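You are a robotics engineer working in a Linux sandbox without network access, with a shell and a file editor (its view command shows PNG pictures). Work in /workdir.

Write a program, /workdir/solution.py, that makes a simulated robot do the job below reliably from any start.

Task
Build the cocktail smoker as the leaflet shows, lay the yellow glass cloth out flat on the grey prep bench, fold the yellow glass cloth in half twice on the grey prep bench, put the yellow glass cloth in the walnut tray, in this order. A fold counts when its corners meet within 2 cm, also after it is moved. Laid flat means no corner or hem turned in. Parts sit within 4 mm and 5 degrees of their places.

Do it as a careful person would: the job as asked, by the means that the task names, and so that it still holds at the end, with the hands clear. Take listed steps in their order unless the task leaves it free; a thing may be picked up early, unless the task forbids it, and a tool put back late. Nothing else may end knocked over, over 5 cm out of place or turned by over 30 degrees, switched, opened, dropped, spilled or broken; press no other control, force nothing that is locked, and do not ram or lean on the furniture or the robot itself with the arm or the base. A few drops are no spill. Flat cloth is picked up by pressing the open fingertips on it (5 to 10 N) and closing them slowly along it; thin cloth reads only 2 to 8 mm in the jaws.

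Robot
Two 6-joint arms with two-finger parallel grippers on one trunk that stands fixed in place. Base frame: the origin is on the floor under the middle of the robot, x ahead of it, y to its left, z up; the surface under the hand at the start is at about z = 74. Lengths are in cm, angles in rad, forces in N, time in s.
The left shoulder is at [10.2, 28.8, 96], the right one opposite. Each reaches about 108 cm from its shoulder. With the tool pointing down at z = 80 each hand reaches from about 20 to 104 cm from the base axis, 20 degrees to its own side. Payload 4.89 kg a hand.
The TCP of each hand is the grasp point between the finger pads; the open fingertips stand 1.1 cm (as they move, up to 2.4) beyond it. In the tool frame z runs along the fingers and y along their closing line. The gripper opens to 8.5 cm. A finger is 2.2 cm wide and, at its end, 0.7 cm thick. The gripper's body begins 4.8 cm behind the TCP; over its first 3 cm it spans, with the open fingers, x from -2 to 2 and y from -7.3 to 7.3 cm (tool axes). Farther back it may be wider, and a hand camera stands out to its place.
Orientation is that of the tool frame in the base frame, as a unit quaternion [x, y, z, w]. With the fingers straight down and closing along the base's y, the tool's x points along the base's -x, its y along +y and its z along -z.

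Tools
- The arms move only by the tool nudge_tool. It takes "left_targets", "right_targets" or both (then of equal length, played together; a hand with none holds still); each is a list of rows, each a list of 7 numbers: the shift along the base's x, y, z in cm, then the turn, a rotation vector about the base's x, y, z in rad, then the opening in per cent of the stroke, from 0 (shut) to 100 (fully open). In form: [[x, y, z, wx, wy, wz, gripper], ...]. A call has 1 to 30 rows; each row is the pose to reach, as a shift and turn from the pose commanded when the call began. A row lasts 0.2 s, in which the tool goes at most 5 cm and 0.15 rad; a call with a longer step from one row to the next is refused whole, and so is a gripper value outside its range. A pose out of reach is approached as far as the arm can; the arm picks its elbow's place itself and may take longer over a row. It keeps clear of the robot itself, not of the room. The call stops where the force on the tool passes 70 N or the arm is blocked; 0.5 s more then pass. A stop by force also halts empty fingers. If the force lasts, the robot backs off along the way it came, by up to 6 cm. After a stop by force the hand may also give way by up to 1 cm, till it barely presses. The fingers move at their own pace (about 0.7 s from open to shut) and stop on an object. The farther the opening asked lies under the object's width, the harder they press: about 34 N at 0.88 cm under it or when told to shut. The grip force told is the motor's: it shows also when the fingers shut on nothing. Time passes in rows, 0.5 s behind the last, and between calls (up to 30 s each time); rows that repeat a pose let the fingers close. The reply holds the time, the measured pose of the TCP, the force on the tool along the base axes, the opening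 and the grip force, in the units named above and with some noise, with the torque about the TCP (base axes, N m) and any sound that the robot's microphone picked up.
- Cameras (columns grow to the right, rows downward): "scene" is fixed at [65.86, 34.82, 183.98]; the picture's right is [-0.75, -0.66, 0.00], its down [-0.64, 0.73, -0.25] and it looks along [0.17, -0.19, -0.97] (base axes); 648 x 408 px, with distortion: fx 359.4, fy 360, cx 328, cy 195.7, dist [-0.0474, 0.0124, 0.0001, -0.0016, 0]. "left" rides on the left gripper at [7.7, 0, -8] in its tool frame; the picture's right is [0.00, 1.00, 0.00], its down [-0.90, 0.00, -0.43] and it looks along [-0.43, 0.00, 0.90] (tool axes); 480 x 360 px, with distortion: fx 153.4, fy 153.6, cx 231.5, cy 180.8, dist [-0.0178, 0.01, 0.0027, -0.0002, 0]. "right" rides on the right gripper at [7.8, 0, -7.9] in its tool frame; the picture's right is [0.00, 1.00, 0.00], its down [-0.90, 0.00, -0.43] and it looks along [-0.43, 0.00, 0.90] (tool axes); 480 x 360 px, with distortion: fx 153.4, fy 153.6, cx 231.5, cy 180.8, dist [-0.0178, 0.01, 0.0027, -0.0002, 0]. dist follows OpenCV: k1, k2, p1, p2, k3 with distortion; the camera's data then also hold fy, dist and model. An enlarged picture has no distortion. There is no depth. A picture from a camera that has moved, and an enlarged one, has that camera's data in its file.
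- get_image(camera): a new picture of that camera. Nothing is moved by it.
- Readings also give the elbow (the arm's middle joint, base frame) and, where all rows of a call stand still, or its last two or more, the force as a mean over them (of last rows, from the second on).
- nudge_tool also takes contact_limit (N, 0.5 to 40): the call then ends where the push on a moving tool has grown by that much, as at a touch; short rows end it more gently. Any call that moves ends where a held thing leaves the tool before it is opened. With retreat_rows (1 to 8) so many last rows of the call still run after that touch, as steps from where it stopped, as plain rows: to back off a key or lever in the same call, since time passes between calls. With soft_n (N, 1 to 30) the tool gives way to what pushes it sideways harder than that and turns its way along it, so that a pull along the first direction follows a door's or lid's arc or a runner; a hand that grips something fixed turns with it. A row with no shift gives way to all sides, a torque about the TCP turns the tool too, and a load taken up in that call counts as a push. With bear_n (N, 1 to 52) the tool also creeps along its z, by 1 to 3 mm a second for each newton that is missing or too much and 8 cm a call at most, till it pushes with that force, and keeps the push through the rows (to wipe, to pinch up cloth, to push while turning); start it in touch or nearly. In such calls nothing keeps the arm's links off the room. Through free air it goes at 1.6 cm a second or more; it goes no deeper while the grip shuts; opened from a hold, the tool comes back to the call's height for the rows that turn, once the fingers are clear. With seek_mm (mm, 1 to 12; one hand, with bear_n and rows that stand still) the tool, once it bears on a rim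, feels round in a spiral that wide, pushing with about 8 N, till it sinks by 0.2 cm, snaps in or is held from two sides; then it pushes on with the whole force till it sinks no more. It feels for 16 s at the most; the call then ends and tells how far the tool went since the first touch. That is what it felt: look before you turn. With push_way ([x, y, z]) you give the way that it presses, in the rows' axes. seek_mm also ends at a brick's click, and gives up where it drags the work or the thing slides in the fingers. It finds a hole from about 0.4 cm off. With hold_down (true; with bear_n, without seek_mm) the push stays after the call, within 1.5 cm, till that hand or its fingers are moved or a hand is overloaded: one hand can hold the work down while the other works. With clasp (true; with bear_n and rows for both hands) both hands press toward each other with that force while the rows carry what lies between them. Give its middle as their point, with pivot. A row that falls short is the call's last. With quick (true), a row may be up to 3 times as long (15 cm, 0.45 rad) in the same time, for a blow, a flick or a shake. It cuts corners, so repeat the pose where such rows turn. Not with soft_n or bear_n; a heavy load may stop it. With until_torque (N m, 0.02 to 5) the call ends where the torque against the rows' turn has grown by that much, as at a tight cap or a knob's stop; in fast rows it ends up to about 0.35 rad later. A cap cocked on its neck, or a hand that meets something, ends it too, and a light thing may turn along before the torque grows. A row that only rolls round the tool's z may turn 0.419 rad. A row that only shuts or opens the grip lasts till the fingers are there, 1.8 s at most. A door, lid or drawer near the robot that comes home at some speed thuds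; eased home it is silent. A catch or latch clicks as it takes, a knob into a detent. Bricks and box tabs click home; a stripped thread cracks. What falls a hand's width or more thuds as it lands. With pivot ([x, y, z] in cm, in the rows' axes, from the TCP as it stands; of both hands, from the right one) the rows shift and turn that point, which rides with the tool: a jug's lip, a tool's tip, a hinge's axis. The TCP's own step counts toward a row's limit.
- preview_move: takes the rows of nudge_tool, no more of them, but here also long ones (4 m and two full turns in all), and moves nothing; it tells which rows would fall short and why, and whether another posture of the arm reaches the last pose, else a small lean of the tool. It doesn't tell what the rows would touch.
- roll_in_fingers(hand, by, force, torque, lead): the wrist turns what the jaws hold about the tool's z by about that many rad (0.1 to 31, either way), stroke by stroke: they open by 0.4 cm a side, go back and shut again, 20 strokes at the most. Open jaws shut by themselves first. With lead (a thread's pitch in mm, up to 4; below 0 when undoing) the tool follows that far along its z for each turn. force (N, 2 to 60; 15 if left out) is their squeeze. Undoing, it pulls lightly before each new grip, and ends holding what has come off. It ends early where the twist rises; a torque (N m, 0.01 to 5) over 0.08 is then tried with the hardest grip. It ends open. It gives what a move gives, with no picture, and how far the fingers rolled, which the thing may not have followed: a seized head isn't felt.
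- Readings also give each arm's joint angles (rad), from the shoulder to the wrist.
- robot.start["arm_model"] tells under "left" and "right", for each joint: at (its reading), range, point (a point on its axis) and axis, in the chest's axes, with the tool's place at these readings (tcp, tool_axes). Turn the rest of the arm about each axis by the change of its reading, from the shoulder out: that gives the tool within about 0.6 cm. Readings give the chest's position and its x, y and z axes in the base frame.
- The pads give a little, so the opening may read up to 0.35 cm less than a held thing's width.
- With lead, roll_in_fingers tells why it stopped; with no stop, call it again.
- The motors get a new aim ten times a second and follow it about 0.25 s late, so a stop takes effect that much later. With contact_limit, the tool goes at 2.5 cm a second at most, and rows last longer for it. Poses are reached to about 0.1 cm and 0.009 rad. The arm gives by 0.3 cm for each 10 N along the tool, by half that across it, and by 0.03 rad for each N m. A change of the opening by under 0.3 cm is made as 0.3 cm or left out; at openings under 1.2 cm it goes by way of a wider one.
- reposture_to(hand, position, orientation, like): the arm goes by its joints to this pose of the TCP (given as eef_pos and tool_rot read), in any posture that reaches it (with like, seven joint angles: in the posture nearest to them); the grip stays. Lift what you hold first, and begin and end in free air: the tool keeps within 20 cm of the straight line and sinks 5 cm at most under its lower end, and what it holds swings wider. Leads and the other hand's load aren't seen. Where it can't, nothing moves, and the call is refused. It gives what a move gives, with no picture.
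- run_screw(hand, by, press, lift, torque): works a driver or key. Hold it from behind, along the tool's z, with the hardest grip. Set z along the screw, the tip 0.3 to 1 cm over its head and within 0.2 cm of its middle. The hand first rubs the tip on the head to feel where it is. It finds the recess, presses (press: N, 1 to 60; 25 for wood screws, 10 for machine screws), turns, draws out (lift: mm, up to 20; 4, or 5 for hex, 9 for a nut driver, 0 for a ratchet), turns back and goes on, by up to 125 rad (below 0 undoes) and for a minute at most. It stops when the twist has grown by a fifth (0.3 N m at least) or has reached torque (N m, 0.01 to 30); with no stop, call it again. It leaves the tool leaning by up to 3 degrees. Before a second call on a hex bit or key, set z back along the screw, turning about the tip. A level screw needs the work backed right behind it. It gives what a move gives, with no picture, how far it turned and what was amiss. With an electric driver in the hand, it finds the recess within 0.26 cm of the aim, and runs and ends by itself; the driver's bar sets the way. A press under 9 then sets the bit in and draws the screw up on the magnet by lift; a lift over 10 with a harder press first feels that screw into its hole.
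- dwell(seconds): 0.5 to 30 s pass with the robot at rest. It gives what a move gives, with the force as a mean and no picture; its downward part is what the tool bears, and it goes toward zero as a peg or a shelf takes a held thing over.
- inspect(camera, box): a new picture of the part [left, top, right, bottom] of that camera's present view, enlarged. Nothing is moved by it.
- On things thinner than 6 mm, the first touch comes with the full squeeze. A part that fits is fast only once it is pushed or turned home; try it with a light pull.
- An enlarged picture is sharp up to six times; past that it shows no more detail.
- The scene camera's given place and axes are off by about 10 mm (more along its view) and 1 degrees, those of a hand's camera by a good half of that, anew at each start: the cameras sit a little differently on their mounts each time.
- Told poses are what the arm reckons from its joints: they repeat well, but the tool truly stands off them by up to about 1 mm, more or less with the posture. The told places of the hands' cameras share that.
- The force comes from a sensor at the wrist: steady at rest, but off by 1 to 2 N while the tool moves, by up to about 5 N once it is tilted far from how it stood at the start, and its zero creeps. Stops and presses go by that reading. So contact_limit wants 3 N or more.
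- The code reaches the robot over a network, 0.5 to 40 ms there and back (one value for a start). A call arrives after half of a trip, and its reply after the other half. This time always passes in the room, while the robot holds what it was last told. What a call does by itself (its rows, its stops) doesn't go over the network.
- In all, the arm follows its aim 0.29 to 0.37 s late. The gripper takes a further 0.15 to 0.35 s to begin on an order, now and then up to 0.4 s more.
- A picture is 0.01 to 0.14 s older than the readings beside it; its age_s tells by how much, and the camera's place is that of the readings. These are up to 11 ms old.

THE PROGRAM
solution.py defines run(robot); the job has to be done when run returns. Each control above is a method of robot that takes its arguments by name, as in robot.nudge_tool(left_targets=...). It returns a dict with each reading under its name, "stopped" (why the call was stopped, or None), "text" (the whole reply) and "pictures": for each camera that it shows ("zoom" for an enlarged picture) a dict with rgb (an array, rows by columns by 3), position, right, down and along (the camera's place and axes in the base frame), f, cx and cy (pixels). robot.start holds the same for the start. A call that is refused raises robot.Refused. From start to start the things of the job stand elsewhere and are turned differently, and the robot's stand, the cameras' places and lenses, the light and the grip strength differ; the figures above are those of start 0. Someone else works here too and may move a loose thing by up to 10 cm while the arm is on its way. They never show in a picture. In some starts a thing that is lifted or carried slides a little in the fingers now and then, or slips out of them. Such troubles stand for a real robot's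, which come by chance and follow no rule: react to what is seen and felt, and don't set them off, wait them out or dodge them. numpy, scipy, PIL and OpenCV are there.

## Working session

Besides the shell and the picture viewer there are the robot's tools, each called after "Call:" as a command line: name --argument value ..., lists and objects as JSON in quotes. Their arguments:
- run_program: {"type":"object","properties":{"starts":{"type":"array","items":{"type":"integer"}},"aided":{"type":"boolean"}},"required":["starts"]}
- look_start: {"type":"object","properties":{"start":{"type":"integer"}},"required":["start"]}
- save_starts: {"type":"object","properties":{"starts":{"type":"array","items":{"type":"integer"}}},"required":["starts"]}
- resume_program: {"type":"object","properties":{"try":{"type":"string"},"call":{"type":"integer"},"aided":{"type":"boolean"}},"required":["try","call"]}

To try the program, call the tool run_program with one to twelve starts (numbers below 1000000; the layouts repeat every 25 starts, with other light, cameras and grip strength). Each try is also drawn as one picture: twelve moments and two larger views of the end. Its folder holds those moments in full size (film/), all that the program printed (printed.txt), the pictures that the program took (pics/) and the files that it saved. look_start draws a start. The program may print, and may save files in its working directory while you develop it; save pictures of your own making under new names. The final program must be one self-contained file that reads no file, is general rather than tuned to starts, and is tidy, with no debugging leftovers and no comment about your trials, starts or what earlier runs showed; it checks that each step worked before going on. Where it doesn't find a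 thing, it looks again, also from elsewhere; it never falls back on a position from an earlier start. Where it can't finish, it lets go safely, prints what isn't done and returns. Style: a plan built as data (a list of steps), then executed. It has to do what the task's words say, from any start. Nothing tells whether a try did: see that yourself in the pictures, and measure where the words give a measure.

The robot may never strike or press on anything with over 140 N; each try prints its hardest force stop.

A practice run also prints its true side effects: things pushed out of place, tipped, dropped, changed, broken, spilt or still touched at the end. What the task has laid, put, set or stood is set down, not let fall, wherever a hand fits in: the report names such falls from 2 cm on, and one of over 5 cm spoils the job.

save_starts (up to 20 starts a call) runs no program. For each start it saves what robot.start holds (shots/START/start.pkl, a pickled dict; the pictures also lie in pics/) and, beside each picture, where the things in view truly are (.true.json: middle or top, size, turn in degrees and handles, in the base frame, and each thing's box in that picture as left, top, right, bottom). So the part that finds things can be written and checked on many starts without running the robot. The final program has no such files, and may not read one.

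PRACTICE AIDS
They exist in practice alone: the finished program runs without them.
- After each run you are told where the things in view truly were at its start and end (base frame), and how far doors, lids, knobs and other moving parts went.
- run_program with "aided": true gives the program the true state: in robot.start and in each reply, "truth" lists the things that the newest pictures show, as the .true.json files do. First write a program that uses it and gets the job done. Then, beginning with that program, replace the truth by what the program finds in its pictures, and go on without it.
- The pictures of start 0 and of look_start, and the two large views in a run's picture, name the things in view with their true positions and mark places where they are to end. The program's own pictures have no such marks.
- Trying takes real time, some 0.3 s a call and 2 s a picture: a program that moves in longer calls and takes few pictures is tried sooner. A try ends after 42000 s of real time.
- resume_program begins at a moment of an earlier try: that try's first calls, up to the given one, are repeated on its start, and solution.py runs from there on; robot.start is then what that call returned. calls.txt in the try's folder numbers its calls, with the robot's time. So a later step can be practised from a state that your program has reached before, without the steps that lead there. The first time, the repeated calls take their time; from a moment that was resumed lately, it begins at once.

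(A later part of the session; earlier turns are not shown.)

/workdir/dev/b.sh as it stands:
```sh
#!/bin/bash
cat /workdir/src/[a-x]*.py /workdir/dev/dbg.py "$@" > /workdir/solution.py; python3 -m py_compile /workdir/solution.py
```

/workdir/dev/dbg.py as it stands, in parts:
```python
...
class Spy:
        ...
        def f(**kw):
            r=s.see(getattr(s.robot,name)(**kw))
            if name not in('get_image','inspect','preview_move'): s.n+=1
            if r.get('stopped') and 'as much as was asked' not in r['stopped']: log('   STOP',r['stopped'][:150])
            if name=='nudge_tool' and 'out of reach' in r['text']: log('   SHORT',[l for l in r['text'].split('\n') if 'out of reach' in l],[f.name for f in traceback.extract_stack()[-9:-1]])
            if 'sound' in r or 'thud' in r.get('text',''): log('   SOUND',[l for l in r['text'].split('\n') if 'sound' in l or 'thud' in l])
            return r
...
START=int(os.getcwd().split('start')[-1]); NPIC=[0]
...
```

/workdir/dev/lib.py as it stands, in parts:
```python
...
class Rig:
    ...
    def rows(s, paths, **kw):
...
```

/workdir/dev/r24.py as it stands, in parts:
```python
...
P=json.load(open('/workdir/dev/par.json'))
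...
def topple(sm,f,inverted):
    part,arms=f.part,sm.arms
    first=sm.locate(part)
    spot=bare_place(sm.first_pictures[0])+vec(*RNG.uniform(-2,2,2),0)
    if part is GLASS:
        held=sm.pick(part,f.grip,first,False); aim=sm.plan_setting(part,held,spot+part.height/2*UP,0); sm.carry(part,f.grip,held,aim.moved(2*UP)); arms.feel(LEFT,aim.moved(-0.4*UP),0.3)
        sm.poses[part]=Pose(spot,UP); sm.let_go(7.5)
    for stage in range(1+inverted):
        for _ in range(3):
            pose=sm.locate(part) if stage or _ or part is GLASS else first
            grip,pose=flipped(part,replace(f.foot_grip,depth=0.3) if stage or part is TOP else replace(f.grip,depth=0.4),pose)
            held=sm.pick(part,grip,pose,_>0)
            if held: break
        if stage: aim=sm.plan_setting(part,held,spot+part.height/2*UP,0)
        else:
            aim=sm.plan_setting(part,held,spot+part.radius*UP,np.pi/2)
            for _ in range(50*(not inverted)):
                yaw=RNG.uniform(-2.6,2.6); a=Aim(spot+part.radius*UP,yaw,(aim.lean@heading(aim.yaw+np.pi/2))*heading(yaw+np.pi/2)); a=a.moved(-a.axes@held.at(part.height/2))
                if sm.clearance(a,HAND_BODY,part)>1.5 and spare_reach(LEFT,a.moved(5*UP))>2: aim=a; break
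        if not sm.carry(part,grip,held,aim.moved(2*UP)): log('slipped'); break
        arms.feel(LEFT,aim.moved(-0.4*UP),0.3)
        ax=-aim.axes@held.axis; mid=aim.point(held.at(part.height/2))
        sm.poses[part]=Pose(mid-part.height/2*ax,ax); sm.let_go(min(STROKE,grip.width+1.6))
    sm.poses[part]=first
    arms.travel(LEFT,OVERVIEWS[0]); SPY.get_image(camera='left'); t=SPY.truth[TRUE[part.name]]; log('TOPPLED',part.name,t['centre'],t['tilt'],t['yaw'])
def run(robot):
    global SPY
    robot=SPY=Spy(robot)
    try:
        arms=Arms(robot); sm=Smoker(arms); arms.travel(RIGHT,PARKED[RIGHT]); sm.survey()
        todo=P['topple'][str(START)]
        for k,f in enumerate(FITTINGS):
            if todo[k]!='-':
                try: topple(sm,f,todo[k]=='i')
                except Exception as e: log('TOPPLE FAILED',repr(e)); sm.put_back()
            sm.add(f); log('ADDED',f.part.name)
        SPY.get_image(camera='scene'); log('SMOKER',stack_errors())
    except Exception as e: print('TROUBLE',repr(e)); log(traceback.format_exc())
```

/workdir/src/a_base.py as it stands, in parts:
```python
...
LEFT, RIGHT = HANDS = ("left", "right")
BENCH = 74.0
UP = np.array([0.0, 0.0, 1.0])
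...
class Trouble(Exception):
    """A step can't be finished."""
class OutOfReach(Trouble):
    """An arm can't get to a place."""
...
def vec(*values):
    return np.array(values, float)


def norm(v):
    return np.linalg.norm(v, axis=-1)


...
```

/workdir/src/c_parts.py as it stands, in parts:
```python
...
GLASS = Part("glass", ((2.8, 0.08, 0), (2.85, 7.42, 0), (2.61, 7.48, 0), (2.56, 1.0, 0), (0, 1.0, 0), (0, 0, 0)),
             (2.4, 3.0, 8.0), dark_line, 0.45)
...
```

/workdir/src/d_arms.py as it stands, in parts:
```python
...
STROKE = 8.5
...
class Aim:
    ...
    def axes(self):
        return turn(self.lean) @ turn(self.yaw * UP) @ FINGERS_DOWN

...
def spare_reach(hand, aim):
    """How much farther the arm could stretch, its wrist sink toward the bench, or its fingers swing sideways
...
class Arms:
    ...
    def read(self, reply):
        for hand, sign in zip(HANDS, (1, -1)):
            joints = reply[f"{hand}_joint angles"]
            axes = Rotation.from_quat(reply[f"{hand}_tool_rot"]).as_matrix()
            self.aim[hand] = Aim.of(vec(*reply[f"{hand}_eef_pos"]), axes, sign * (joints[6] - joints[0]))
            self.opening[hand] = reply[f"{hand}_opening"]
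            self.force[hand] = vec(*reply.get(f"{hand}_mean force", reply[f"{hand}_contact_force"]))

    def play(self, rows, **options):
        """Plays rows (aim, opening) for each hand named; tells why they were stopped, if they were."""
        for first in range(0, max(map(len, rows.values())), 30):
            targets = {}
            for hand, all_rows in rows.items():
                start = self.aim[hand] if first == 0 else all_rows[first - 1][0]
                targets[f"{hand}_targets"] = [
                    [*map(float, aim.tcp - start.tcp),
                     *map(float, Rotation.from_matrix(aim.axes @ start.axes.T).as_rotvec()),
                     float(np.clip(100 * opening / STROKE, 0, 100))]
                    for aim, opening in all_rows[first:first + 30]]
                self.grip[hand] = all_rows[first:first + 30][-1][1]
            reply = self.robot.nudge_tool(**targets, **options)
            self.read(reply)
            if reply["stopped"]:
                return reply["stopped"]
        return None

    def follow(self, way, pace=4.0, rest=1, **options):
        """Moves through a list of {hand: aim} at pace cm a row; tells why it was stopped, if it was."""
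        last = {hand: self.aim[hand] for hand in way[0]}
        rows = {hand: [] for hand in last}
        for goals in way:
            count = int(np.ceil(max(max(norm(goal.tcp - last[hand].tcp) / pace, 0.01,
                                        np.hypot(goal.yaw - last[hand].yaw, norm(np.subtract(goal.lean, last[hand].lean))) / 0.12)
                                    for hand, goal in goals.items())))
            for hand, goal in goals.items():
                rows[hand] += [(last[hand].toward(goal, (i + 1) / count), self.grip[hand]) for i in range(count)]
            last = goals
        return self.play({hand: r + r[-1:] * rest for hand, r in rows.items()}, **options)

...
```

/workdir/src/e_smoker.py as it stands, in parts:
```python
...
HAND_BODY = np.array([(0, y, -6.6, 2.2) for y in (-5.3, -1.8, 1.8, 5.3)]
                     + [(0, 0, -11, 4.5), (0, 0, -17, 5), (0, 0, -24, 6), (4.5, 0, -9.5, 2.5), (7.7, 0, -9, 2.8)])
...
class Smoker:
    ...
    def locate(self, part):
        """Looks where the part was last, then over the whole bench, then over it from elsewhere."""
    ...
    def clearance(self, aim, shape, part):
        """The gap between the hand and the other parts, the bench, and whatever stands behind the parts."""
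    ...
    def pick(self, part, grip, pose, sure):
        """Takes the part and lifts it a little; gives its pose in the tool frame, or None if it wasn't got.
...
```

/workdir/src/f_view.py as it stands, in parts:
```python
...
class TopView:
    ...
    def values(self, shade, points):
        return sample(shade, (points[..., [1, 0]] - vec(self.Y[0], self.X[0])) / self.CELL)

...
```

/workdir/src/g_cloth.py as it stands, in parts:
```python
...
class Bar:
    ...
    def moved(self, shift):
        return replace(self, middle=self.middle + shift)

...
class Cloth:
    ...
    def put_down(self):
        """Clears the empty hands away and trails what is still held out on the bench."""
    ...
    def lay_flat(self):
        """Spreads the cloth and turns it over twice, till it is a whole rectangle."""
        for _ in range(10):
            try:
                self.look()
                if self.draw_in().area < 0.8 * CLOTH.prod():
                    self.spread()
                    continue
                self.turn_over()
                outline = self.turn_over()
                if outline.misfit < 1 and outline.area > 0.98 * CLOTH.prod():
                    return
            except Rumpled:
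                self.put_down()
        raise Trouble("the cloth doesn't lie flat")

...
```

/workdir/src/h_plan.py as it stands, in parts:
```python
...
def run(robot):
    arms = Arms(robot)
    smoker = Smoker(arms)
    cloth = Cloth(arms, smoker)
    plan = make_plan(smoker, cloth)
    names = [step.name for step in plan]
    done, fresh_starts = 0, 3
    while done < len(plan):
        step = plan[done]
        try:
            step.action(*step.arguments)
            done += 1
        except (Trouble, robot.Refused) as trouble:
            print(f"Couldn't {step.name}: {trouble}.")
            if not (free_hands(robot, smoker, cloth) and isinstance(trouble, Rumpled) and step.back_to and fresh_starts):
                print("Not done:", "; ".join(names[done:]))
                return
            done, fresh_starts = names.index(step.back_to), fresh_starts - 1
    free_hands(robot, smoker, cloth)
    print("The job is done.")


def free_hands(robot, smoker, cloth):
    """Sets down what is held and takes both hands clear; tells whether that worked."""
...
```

```bash
cd /workdir; python3 - <<'E'
p='src/d_arms.py'; s=open(p).read()
old=s[s.index("    def play(self"):s.index("    def follow(self")]
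new='''    def play(self, rows, **options):
        """Plays rows (aim, opening) for each hand named; tells why they were stopped, if they were."""
        for first in range(0, max(map(len, rows.values())), 30):
            targets, ends = {}, {}
            for hand, all_rows in rows.items():
                start, some_rows = self.aim[hand] if first == 0 else all_rows[first - 1][0], all_rows[first:first + 30]
                targets[f"{hand}_targets"] = [
                    [*map(float, aim.tcp - start.tcp),
                     *map(float, Rotation.from_matrix(aim.axes @ start.axes.T).as_rotvec()),
                     float(np.clip(100 * opening / STROKE, 0, 100))] for aim, opening in some_rows]
                ends[hand], self.grip[hand] = some_rows[-1]
            reply = self.robot.nudge_tool(**targets, **options)
            self.read(reply)
            if reply["stopped"]:
                return reply["stopped"]
            for hand, end in ends.items():
                if "out of reach" in reply["text"] and norm(end.tcp - self.aim[hand].tcp) > 2.5:
                    raise OutOfReach(f"the {hand} hand didn't get to {np.round(end.tcp)}")
        return None

'''
s=s.replace(old,new); open(p,'w').write(s)
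p='src/g_cloth.py'; s=open(p).read()
s=s.replace("""            except Rumpled:
                self.put_down()
        raise Trouble("the cloth doesn't lie flat")""","""            except (Rumpled, OutOfReach):
                self.put_down()
        raise Trouble("the cloth doesn't lie flat")""")
open(p,'w').write(s)
p='src/h_plan.py'; s=open(p).read()
s=s.replace("""            if not (free_hands(robot, smoker, cloth) and isinstance(trouble, Rumpled) and step.back_to and fresh_starts):
""","""            can_go_back = isinstance(trouble, (Rumpled, OutOfReach)) and step.back_to and fresh_starts
            if not (free_hands(robot, smoker, cloth) and can_go_back):
""")
open(p,'w').write(s)
p='dev/r24.py'; s=open(p).read()
s=s.replace("P['topple'][str(START)]","P.get('topple',{}).get(str(START),'----')")
open(p,'w').write(s)
E
echo '{"topple":{"10":"l---"}}' > dev/par.json; dev/b.sh dev/r24.py
```

```text
(no output)
```

Call:
run_program --starts '[1008,10,2000,2001,2002,2003,2004,2005,2006,2007,2008,2009]' --aided true

```text
start 1008: the program ran to its end; ended at 226 s after 126 calls; force stops 0; side effects: none; picture: runs/082_start1008/film.png
truly, at the start (base frame, cm): serving slate middle [66.8, 35.5, 75.1], turned 20.0 degrees; small rocks glass middle [95.2, 54.0, 77.8], turned 26.0 degrees; oak smoker top middle [95.3, 35.2, 77.0], turned -61.0 degrees; steel burner cup middle [82.1, 46.2, 76.2], turned 39.0 degrees; dark smoker lid middle [82.3, 31.8, 75.9], turned 37.0 degrees; yellow glass cloth middle [81.9, 3.7, 76.0], its own corners [[84.1, -5.0, 74.1], [72.7, 2.8, 74.4], [70.1, -0.6, 74.4], [95.0, 7.1, 74.1]], 34% lying open; grey prep bench top [96.8, 7.3, 74.0], turned -90.0 degrees; cloth tray top [78.0, -30.0, 74.6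], turned -97.0 degrees; smoker board middle [88.7, 38.5, 74.4], turned -86.0 degrees; walnut tray middle [78.0, -30.0, 75.3], turned -97.0 degrees
truly, at the end (base frame, cm): serving slate middle [66.8, 35.5, 75.1], turned 20.0 degrees; small rocks glass middle [66.8, 35.6, 79.2], turned 26.0 degrees; oak smoker top middle [66.8, 35.6, 84.2], turned -60.0 degrees; steel burner cup middle [66.7, 35.6, 86.1], turned 39.0 degrees; dark smoker lid middle [66.6, 35.6, 87.3], turned 45.0 degrees; yellow glass cloth middle [81.9, 3.7, 76.0], its own corners [[84.1, -5.0, 74.1], [72.7, 2.8, 74.4], [70.1, -0.6, 74.4], [95.0, 7.1, 74.1]], 34% lying open; grey prep bench top [96.8, 7.3, 74.0], turned -90.0 degrees; cloth tray top [78.0, -30.0, 74.6], turned -97.0 degrees; smoker board middle [88.7, 38.5, 74.4], turned -86.0 degrees; walnut tray middle [78.0, -30.0, 75.3], turned -97.0 degrees; small white bowl middle [65.3, -57.2, 75.4], turned 180.0 degrees; cedar block middle [78.3, -64.2, 78.9], turned -90.0 degrees

start 10: the program ran to its end; ended at 287 s after 156 calls; force stops 0; side effects: none; picture: runs/082_start10/film.png
truly, at the start (base frame, cm): serving slate middle [67.2, 53.3, 75.1], turned 4.0 degrees; small rocks glass middle [86.1, 63.8, 77.8], turned 22.0 degrees; oak smoker top middle [92.3, 42.7, 77.0], turned -8.0 degrees; steel burner cup middle [82.3, 48.8, 76.2], turned 99.0 degrees; dark smoker lid middle [82.5, 40.6, 75.9], turned -144.0 degrees; yellow glass cloth middle [81.9, 13.7, 76.0], its own corners [[84.1, 5.0, 74.1], [72.7, 12.8, 74.4], [70.1, 9.4, 74.4], [95.0, 17.1, 74.1]], 34% lying open; grey prep bench top [96.8, 17.3, 74.0], turned -90.0 degrees; cloth tray top [77.9, -20.2, 74.6], turned -97.0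 degrees; smoker board middle [87.2, 47.0, 74.4], turned -97.0 degrees; walnut tray middle [77.9, -20.2, 75.3], turned -97.0 degrees
truly, at the end (base frame, cm): serving slate middle [67.2, 53.3, 75.1], turned 4.0 degrees; small rocks glass middle [67.2, 53.3, 79.2], turned 18.0 degrees; oak smoker top middle [67.2, 53.3, 84.2], turned -9.0 degrees; steel burner cup middle [67.3, 53.3, 86.1], turned 99.0 degrees; dark smoker lid middle [67.3, 53.3, 87.3], turned -135.0 degrees; yellow glass cloth middle [81.9, 13.7, 76.0], its own corners [[84.1, 5.0, 74.1], [72.7, 12.8, 74.4], [70.1, 9.4, 74.4], [95.0, 17.1, 74.1]], 34% lying open; grey prep bench top [96.8, 17.3, 74.0], turned -90.0 degrees; cloth tray top [77.9, -20.2, 74.6], turned -97.0 degrees; small white bowl middle [65.3, -47.2, 75.4], turned 180.0 degrees; smoker board middle [87.2, 47.0, 74.4], turned -97.0 degrees; cedar block middle [78.3, -54.2, 78.9], turned -90.0 degrees; walnut tray middle [77.9, -20.2, 75.3], turned -97.0 degrees

start 2000: the program ran to its end; ended at 225 s after 126 calls; force stops 0; side effects: none; picture: runs/082_start2000/film.png
truly, at the start (base frame, cm): serving slate middle [67.6, 31.7, 75.1], turned -116.0 degrees; small rocks glass middle [90.2, 48.8, 77.8], turned -44.0 degrees; oak smoker top middle [93.7, 28.8, 77.0], turned -179.0 degrees; steel burner cup middle [84.3, 37.9, 76.2], turned -179.0 degrees; dark smoker lid middle [83.4, 31.5, 75.9], turned 87.0 degrees; yellow glass cloth middle [81.9, -1.3, 76.0], its own corners [[84.1, -10.0, 74.1], [72.7, -2.2, 74.4], [70.1, -5.6, 74.4], [95.0, 2.1, 74.1]], 34% lying open; grey prep bench top [96.8, 2.3, 74.0], turned -90.0 degrees; cloth tray top [75.5, -36.6, 74.6], turned -86.0 degrees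; smoker board middle [89.4, 33.5, 74.4], turned -89.0 degrees
truly, at the end (base frame, cm): serving slate middle [67.6, 31.7, 75.1], turned -116.0 degrees; small rocks glass middle [67.6, 31.7, 79.2], turned -44.0 degrees; oak smoker top middle [67.6, 31.7, 84.2], turned -179.0 degrees; steel burner cup middle [67.6, 31.7, 86.1], turned 152.0 degrees; dark smoker lid middle [67.6, 31.7, 87.3], turned 87.0 degrees; yellow glass cloth middle [81.9, -1.3, 76.0], its own corners [[84.1, -10.0, 74.1], [72.7, -2.2, 74.4], [70.1, -5.6, 74.4], [95.0, 2.1, 74.1]], 34% lying open; grey prep bench top [96.8, 2.3, 74.0], turned -90.0 degrees; cloth tray top [75.5, -36.6, 74.6], turned -86.0 degrees; walnut tray middle [75.5, -36.6, 75.3], turned -86.0 degrees; smoker board middle [89.4, 33.5, 74.4], turned -89.0 degrees; small white bowl middle [65.3, -62.2, 75.4], turned 180.0 degrees

start 2001: the program ran to its end; ended at 224 s after 126 calls; force stops 0; side effects: none; picture: runs/082_start2001/film.png
truly, at the start (base frame, cm): serving slate middle [66.4, 44.3, 75.1], turned 167.0 degrees; small rocks glass middle [85.7, 58.8, 77.8], turned 95.0 degrees; oak smoker top middle [90.9, 35.4, 77.0], turned -159.0 degrees; steel burner cup middle [80.4, 49.0, 76.2], turned -144.0 degrees; dark smoker lid middle [80.7, 42.1, 75.9], turned 68.0 degrees; yellow glass cloth middle [81.9, 8.7, 76.0], its own corners [[84.1, 0.0, 74.1], [72.7, 7.8, 74.4], [70.1, 4.4, 74.4], [95.0, 12.1, 74.1]], 34% lying open; grey prep bench top [96.8, 12.3, 74.0], turned -90.0 degrees; cloth tray top [76.2, -19.1, 74.6], turned -80.0 degrees; walnut tray middle [76.2, -19.1, 75.3], turned -80.0 degrees
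truly, at the end (base frame, cm): serving slate middle [66.4, 44.3, 75.1], turned 167.0 degrees; small rocks glass middle [66.3, 44.4, 79.2], turned 95.0 degrees; oak smoker top middle [66.3, 44.3, 84.2], turned -160.0 degrees; steel burner cup middle [66.3, 44.4, 86.1], turned -144.0 degrees; dark smoker lid middle [66.4, 44.4, 87.3], turned 52.0 degrees; yellow glass cloth middle [81.9, 8.7, 76.0], its own corners [[84.1, 0.0, 74.1], [72.7, 7.8, 74.4], [70.1, 4.4, 74.4], [95.0, 12.1, 74.1]], 34% lying open; grey prep bench top [96.8, 12.3, 74.0], turned -90.0 degrees; cloth tray top [76.2, -19.1, 74.6], turned -80.0 degrees; small white bowl middle [65.3, -52.2, 75.4], turned 180.0 degrees; smoker board middle [86.8, 44.8, 74.4], turned -90.0 degrees; walnut tray middle [76.2, -19.1, 75.3], turned -80.0 degrees; cedar block middle [78.3, -59.2, 78.9], turned -90.0 degrees

start 2002: the program ran to its end; ended at 256 s after 144 calls; force stops 0; side effects: none; picture: runs/082_start2002/film.png
truly, at the start (base frame, cm): serving slate middle [64.6, 37.2, 75.1], turned -105.0 degrees; small rocks glass middle [96.2, 48.8, 78.3], turned -103.0 degrees; oak smoker top middle [88.6, 38.9, 77.0], turned 175.0 degrees; steel burner cup middle [81.3, 53.7, 76.2], turned 76.0 degrees; dark smoker lid middle [80.4, 35.3, 75.9], turned -79.0 degrees; yellow glass cloth middle [81.9, 8.7, 76.0], its own corners [[84.1, 0.0, 74.1], [72.7, 7.8, 74.4], [70.1, 4.4, 74.4], [95.0, 12.1, 74.1]], 34% lying open; grey prep bench top [96.8, 12.3, 74.0], turned -90.0 degrees; cloth tray top [79.3, -30.8, 74.6], turned -90.0 degrees; smoker board middle [84.8, 44.1, 74.4], turned -95.0 degrees
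truly, at the end (base frame, cm): serving slate middle [64.7, 37.2, 75.1], turned -105.0 degrees; small rocks glass middle [64.8, 37.2, 79.2], turned -108.0 degrees; oak smoker top middle [64.9, 37.2, 84.2], turned 175.0 degrees; steel burner cup middle [64.9, 37.2, 86.1], turned 75.0 degrees; dark smoker lid middle [64.9, 37.2, 87.3], turned -80.0 degrees; yellow glass cloth middle [81.9, 8.7, 76.0], its own corners [[84.1, 0.0, 74.1], [72.7, 7.8, 74.4], [70.1, 4.4, 74.4], [95.0, 12.1, 74.1]], 34% lying open; grey prep bench top [96.8, 12.3, 74.0], turned -90.0 degrees; cloth tray top [79.3, -30.8, 74.6], turned -90.0 degrees; small white bowl middle [65.3, -52.2, 75.4], turned 180.0 degrees; smoker board middle [84.8, 44.1, 74.4], turned -95.0 degrees; walnut tray middle [79.3, -30.8, 75.3], turned -90.0 degrees; cedar block middle [78.3, -59.2, 78.9], turned -90.0 degrees

start 2003: the program ran to its end; ended at 286 s after 156 calls; force stops 0; side effects: none; picture: runs/082_start2003/film.png
truly, at the start (base frame, cm): serving slate middle [65.5, 27.2, 75.1], turned -97.0 degrees; small rocks glass middle [96.6, 39.5, 78.4], turned 5.0 degrees; oak smoker top middle [95.0, 26.7, 77.0], turned -162.0 degrees; steel burner cup middle [81.0, 44.5, 75.4], turned -129.0 degrees; dark smoker lid middle [82.3, 33.9, 75.9], turned -13.0 degrees; yellow glass cloth middle [81.9, -1.3, 76.0], its own corners [[84.1, -10.0, 74.1], [72.7, -2.2, 74.4], [70.1, -5.6, 74.4], [95.0, 2.1, 74.1]], 34% lying open; grey prep bench top [96.8, 2.3, 74.0], turned -90.0 degrees; cloth tray top [77.9, -37.2, 74.6], turned -88.0 degrees; walnut tray middle [77.9, -37.2, 75.3], turned -88.0 degrees; smoker board middle [87.0, 32.9, 74.4], turned -83.0 degrees
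truly, at the end (base frame, cm): serving slate middle [65.5, 27.2, 75.1], turned -97.0 degrees; small rocks glass middle [65.6, 27.1, 79.2], turned 18.0 degrees; oak smoker top middle [65.6, 27.1, 84.2], turned -162.0 degrees; steel burner cup middle [65.6, 27.1, 86.1], turned -82.0 degrees; dark smoker lid middle [65.6, 27.1, 87.3], turned -13.0 degrees; yellow glass cloth middle [81.9, -1.3, 76.0], its own corners [[84.1, -10.0, 74.1], [72.7, -2.2, 74.4], [70.1, -5.6, 74.4], [95.0, 2.1, 74.1]], 34% lying open; grey prep bench top [96.8, 2.3, 74.0], turned -90.0 degrees; cloth tray top [77.9, -37.2, 74.6], turned -88.0 degrees; walnut tray middle [77.9, -37.2, 75.3], turned -88.0 degrees; smoker board middle [87.0, 32.9, 74.4], turned -83.0 degrees; small white bowl middle [65.3, -62.2, 75.4], turned 180.0 degrees

start 2004: the program ran to its end; ended at 284 s after 157 calls; force stops 0; side effects: none; picture: runs/082_start2004/film.png
truly, at the start (base frame, cm): serving slate middle [65.4, 30.4, 75.1], turned 33.0 degrees; small rocks glass middle [93.4, 38.5, 78.7], turned 74.0 degrees; oak smoker top middle [96.1, 25.8, 76.7], turned 45.0 degrees; steel burner cup middle [82.5, 40.6, 76.2], turned 174.0 degrees; dark smoker lid middle [77.6, 27.8, 75.6], turned -9.0 degrees; yellow glass cloth middle [81.9, -1.3, 76.0], its own corners [[84.1, -10.0, 74.1], [72.7, -2.2, 74.4], [70.1, -5.6, 74.4], [95.0, 2.1, 74.1]], 34% lying open; grey prep bench top [96.8, 2.3, 74.0], turned -90.0 degrees; cloth tray top [77.4, -28.6, 74.6], turned -82.0 degrees; walnut tray middle [77.4, -28.6, 75.3], turned -82.0 degrees; smoker board middle [87.1, 35.7, 74.4], turned -96.0 degrees
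truly, at the end (base frame, cm): serving slate middle [65.4, 30.4, 75.1], turned 33.0 degrees; small rocks glass middle [65.4, 30.4, 79.2], turned 74.0 degrees; oak smoker top middle [65.5, 30.4, 84.2], turned 59.0 degrees; steel burner cup middle [65.5, 30.5, 86.1], turned 175.0 degrees; dark smoker lid middle [65.5, 30.5, 87.3], turned 12.0 degrees; yellow glass cloth middle [81.9, -1.3, 76.0], its own corners [[84.1, -10.0, 74.1], [72.7, -2.2, 74.4], [70.1, -5.6, 74.4], [95.0, 2.1, 74.1]], 34% lying open; grey prep bench top [96.8, 2.3, 74.0], turned -90.0 degrees; cloth tray top [77.4, -28.6, 74.6], turned -82.0 degrees; smoker board middle [87.1, 35.7, 74.4], turned -96.0 degrees; walnut tray middle [77.4, -28.6, 75.3], turned -82.0 degrees; small white bowl middle [65.3, -62.2, 75.4], turned 180.0 degrees

start 2005: the program ran to its end; ended at 225 s after 126 calls; force stops 0; side effects: none; picture: runs/082_start2005/film.png
truly, at the start (base frame, cm): serving slate middle [66.8, 45.9, 75.1], turned -16.0 degrees; small rocks glass middle [88.9, 48.5, 78.7], turned -53.0 degrees; oak smoker top middle [95.8, 37.4, 76.7], turned -62.0 degrees; steel burner cup middle [79.6, 45.6, 76.2], turned -107.0 degrees; dark smoker lid middle [85.6, 35.7, 75.9], turned 155.0 degrees; yellow glass cloth middle [81.9, 8.7, 76.0], its own corners [[84.1, 0.0, 74.1], [72.7, 7.8, 74.4], [70.1, 4.4, 74.4], [95.0, 12.1, 74.1]], 34% lying open; grey prep bench top [96.8, 12.3, 74.0], turned -90.0 degrees; cloth tray top [74.5, -30.6, 74.6], turned -93.0 degrees; walnut tray middle [74.5, -30.6, 75.3], turned -93.0 degrees
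truly, at the end (base frame, cm): serving slate middle [66.8, 45.9, 75.1], turned -16.0 degrees; small rocks glass middle [66.8, 45.9, 79.2], turned -53.0 degrees; oak smoker top middle [66.8, 45.9, 84.2], turned -61.0 degrees; steel burner cup middle [66.8, 45.9, 86.1], turned -78.0 degrees; dark smoker lid middle [66.8, 45.9, 87.3], turned 155.0 degrees; yellow glass cloth middle [81.9, 8.7, 76.0], its own corners [[84.1, 0.0, 74.1], [72.7, 7.8, 74.4], [70.1, 4.4, 74.4], [95.0, 12.1, 74.1]], 34% lying open; grey prep bench top [96.8, 12.3, 74.0], turned -90.0 degrees; cloth tray top [74.5, -30.6, 74.6], turned -93.0 degrees; smoker board middle [86.0, 43.8, 74.4], turned -93.0 degrees; small white bowl middle [65.3, -52.2, 75.4], turned 180.0 degrees; walnut tray middle [74.5, -30.6, 75.3], turned -93.0 degrees; cedar block middle [78.3, -59.2, 78.9], turned -90.0 degrees

start 2006: the program ran to its end; ended at 279 s after 157 calls; force stops 0; side effects: none; picture: runs/082_start2006/film.png
truly, at the start (base frame, cm): serving slate middle [65.1, 29.4, 75.1], turned 158.0 degrees; small rocks glass middle [94.0, 46.1, 78.4], turned 126.0 degrees; oak smoker top middle [90.8, 28.7, 77.0], turned -131.0 degrees; steel burner cup middle [82.8, 42.3, 76.2], turned 160.0 degrees; dark smoker lid middle [79.0, 29.3, 75.9], turned 24.0 degrees; yellow glass cloth middle [81.9, -1.3, 76.0], its own corners [[84.1, -10.0, 74.1], [72.7, -2.2, 74.4], [70.1, -5.6, 74.4], [95.0, 2.1, 74.1]], 34% lying open; grey prep bench top [96.8, 2.3, 74.0], turned -90.0 degrees; cloth tray top [76.7, -34.6, 74.6], turned -86.0 degrees; walnut tray middle [76.7, -34.6, 75.3], turned -86.0 degrees; smoker board middle [84.8, 36.4, 74.4], turned -99.0 degrees
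truly, at the end (base frame, cm): serving slate middle [65.1, 29.4, 75.1], turned 158.0 degrees; small rocks glass middle [65.1, 29.4, 79.2], turned 81.0 degrees; oak smoker top middle [65.1, 29.3, 84.2], turned -131.0 degrees; steel burner cup middle [65.1, 29.3, 86.1], turned 162.0 degrees; dark smoker lid middle [65.2, 29.2, 87.3], turned 54.0 degrees; yellow glass cloth middle [81.9, -1.3, 76.0], its own corners [[84.1, -10.0, 74.1], [72.7, -2.2, 74.4], [70.1, -5.6, 74.4], [95.0, 2.1, 74.1]], 34% lying open; grey prep bench top [96.8, 2.3, 74.0], turned -90.0 degrees; cloth tray top [76.7, -34.6, 74.6], turned -86.0 degrees; smoker board middle [84.8, 36.4, 74.4], turned -99.0 degrees; walnut tray middle [76.7, -34.6, 75.3], turned -86.0 degrees; small white bowl middle [65.3, -62.2, 75.4], turned 180.0 degrees

start 2007: the program ran to its end; ended at 250 s after 144 calls; force stops 0; side effects: none; picture: runs/082_start2007/film.png
truly, at the start (base frame, cm): serving slate middle [66.4, 44.5, 75.1], turned 89.0 degrees; small rocks glass middle [89.0, 63.5, 77.8], turned -42.0 degrees; oak smoker top middle [96.2, 39.5, 77.0], turned 148.0 degrees; steel burner cup middle [84.3, 52.6, 76.2], turned 171.0 degrees; dark smoker lid middle [80.2, 40.8, 75.9], turned 170.0 degrees; yellow glass cloth middle [81.9, 13.7, 76.0], its own corners [[84.1, 5.0, 74.1], [72.7, 12.8, 74.4], [70.1, 9.4, 74.4], [95.0, 17.1, 74.1]], 34% lying open; grey prep bench top [96.8, 17.3, 74.0], turned -90.0 degrees; cloth tray top [75.3, -16.5, 74.6], turned -96.0 degrees; walnut tray middle [75.3, -16.5, 75.3], turned -96.0 degrees
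truly, at the end (base frame, cm): serving slate middle [66.4, 44.5, 75.1], turned 89.0 degrees; small rocks glass middle [66.5, 44.5, 79.2], turned -42.0 degrees; oak smoker top middle [66.5, 44.6, 84.2], turned 149.0 degrees; steel burner cup middle [66.6, 44.5, 86.1], turned 169.0 degrees; dark smoker lid middle [66.7, 44.5, 87.3], turned 158.0 degrees; yellow glass cloth middle [81.9, 13.7, 76.0], its own corners [[84.1, 5.0, 74.1], [72.7, 12.8, 74.4], [70.1, 9.4, 74.4], [95.0, 17.1, 74.1]], 34% lying open; grey prep bench top [96.8, 17.3, 74.0], turned -90.0 degrees; cloth tray top [75.3, -16.5, 74.6], turned -96.0 degrees; small white bowl middle [65.3, -47.2, 75.4], turned 180.0 degrees; smoker board middle [88.5, 47.4, 74.4], turned -99.0 degrees; cedar block middle [78.3, -54.2, 78.9], turned -90.0 degrees; walnut tray middle [75.3, -16.5, 75.3], turned -96.0 degrees

start 2008: the program ran to its end; ended at 285 s after 157 calls; force stops 0; side effects: none; picture: runs/082_start2008/film.png
truly, at the start (base frame, cm): serving slate middle [66.8, 35.5, 75.1], turned 20.0 degrees; small rocks glass middle [95.2, 54.0, 77.8], turned 26.0 degrees; oak smoker top middle [95.3, 35.2, 77.0], turned -61.0 degrees; steel burner cup middle [82.1, 46.2, 76.2], turned 39.0 degrees; dark smoker lid middle [82.3, 31.8, 75.9], turned 37.0 degrees; yellow glass cloth middle [81.9, 3.7, 76.0], its own corners [[84.1, -5.0, 74.1], [72.7, 2.8, 74.4], [70.1, -0.6, 74.4], [95.0, 7.1, 74.1]], 34% lying open; grey prep bench top [96.8, 7.3, 74.0], turned -90.0 degrees; cloth tray top [78.0, -30.0, 74.6], turned -97.0 degrees; walnut tray middle [78.0, -30.0, 75.3], turned -97.0 degrees
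truly, at the end (base frame, cm): serving slate middle [66.8, 35.5, 75.1], turned 20.0 degrees; small rocks glass middle [66.8, 35.5, 79.2], turned 25.0 degrees; oak smoker top middle [66.8, 35.5, 84.2], turned -61.0 degrees; steel burner cup middle [66.8, 35.4, 86.1], turned 39.0 degrees; dark smoker lid middle [66.8, 35.4, 87.3], turned 37.0 degrees; yellow glass cloth middle [81.9, 3.7, 76.0], its own corners [[84.1, -5.0, 74.1], [72.7, 2.8, 74.4], [70.1, -0.6, 74.4], [95.0, 7.1, 74.1]], 34% lying open; grey prep bench top [96.8, 7.3, 74.0], turned -90.0 degrees; cloth tray top [78.0, -30.0, 74.6], turned -97.0 degrees; smoker board middle [88.7, 38.5, 74.4], turned -86.0 degrees; walnut tray middle [78.0, -30.0, 75.3], turned -97.0 degrees; small white bowl middle [65.3, -57.2, 75.4], turned 180.0 degrees; cedar block middle [78.3, -64.2, 78.9], turned -90.0 degrees

start 2009: the program ran to its end; ended at 235 s after 126 calls; force stops 0; side effects: none; picture: runs/082_start2009/film.png
truly, at the start (base frame, cm): serving slate middle [71.9, 42.8, 75.1], turned -59.0 degrees; small rocks glass middle [94.8, 63.0, 77.8], turned -27.0 degrees; oak smoker top middle [96.0, 38.7, 76.6], turned 148.0 degrees; steel burner cup middle [86.5, 59.1, 76.2], turned 89.0 degrees; dark smoker lid middle [85.5, 39.4, 75.7], turned -90.0 degrees; yellow glass cloth middle [86.9, 13.7, 76.0], its own corners [[89.1, 5.0, 74.1], [77.7, 12.8, 74.4], [75.1, 9.4, 74.4], [100.0, 17.1, 74.1]], 34% lying open; grey prep bench top [101.8, 17.3, 74.0], turned -90.0 degrees; cloth tray top [80.0, -20.4, 74.6], turned -89.0 degrees; walnut tray middle [80.0, -20.4, 75.3], turned -89.0 degrees
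truly, at the end (base frame, cm): serving slate middle [71.9, 42.8, 75.1], turned -59.0 degrees; small rocks glass middle [71.9, 42.7, 79.2], turned -27.0 degrees; oak smoker top middle [71.8, 42.7, 84.2], turned -154.0 degrees; steel burner cup middle [71.8, 42.8, 86.1], turned 88.0 degrees; dark smoker lid middle [71.8, 42.7, 87.3], turned -165.0 degrees; yellow glass cloth middle [86.9, 13.7, 76.0], its own corners [[89.1, 5.0, 74.1], [77.7, 12.8, 74.4], [75.1, 9.4, 74.4], [100.0, 17.1, 74.1]], 34% lying open; grey prep bench top [101.8, 17.3, 74.0], turned -90.0 degrees; cloth tray top [80.0, -20.4, 74.6], turned -89.0 degrees; small white bowl middle [70.3, -47.2, 75.4], turned 180.0 degrees; smoker board middle [91.8, 49.8, 74.4], turned -90.0 degrees; walnut tray middle [80.0, -20.4, 75.3], turned -89.0 degrees
```

```bash
cd /workdir; grep -E "SMOKER|STOP|SHORT|Trouble|OutOfReach|TOPPLE" runs/082_start*/log.txt | sed 's/runs.082_start//; s/.log.txt//' | cut -c1-170
```

```text
10:[  79 #15] TOPPLE FAILED AttributeError("'NoneType' object has no attribute 'axis'")
10:[ 286 #87] SMOKER [0.  0.  4.1]/0 [0.  0.  9.1]/0 [ 0.1  0.  11. ]/0 [ 0.1  0.  12.2]/0
1008:[ 225 #76] SMOKER [0.  0.1 4.1]/0 [0.  0.1 9.1]/0 [-0.1  0.1 11. ]/0 [-0.2  0.1 12.2]/0
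2000:[ 224 #76] SMOKER [0.  0.  4.1]/0 [0.  0.  9.1]/0 [ 0.  0. 11.]/0 [ 0.   0.  12.2]/0
2001:[ 223 #76] SMOKER [-0.1  0.1  4.1]/0 [-0.1  0.   9.1]/0 [-0.1  0.1 11. ]/0 [ 0.   0.1 12.2]/0
2002:[ 254 #91] SMOKER [0.1 0.  4.1]/0 [0.2 0.  9.1]/0 [ 0.2  0.  11. ]/0 [ 0.2  0.  12.2]/0
2003:[ 284 #88] SMOKER [ 0.1 -0.1  4.1]/0 [ 0.1 -0.1  9.1]/0 [ 0.1 -0.1 11. ]/0 [ 0.1 -0.1 12.2]/0
2004:[ 283 #88] SMOKER [0.  0.  4.1]/0 [0.1 0.  9.1]/0 [ 0.1  0.1 11. ]/0 [ 0.1  0.1 12.2]/0
2005:[ 224 #76] SMOKER [0.  0.  4.1]/0 [0.  0.  9.1]/0 [ 0.  0. 11.]/0 [ 0.   0.  12.2]/0
2006:[ 278 #88] SMOKER [0.  0.  4.1]/0 [ 0.  -0.1  9.1]/0 [ 0.  -0.1 11. ]/0 [ 0.1 -0.2 12.2]/0
2007:[ 249 #91] SMOKER [0.1 0.  4.1]/0 [0.1 0.1 9.1]/0 [ 0.2  0.  11. ]/0 [ 0.3  0.  12.2]/0
2008:[ 284 #88] SMOKER [0.  0.  4.1]/0 [0.  0.  9.1]/0 [ 0.  -0.1 11. ]/0 [ 0.  -0.1 12.2]/0
2009:[ 233 #76] SMOKER [ 0.  -0.1  4.1]/0 [-0.1 -0.1  9.1]/0 [-0.1  0.  11. ]/0 [-0.1 -0.1 12.2]/0
```

```bash
cd /workdir; python3 - <<'E'
p='dev/r24.py'; s=open(p).read()
s=s.replace("    if part is GLASS:\n        held=sm.pick(part,f.grip,first,False);","    if str(START) in P.get('spot',{}): spot=vec(*P['spot'][str(START)],BENCH)\n    if part is GLASS:\n        held=sm.pick(part,f.grip,first,False) or sm.pick(part,f.grip,sm.locate(part),True);")
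s=s.replace("                if sm.clearance(a,HAND_BODY,part)>1.5 and spare_reach(LEFT,a.moved(5*UP))>2: aim=a; break","                if sm.clearance(a,HAND_BODY,part)>1.5 and min(spare_reach(LEFT,a),spare_reach(LEFT,a.moved(8*UP)))>2: aim=a; break")
open(p,'w').write(s)
E
cat > dev/par.json <<'E'
{"topple":{"10":"l---","35":"l---","8":"l---","33":"l---","0":"l---","4":"l---","20":"l---","6":"l---","3":"l---","28":"l---"},
 "spot":{"8":[94,63],"33":[92,62],"0":[95,57],"4":[96,56],"20":[90,58],"6":[97,56],"3":[82,58],"28":[70,50]}}
E
dev/b.sh dev/r24.py
```

```text
(no output)
```

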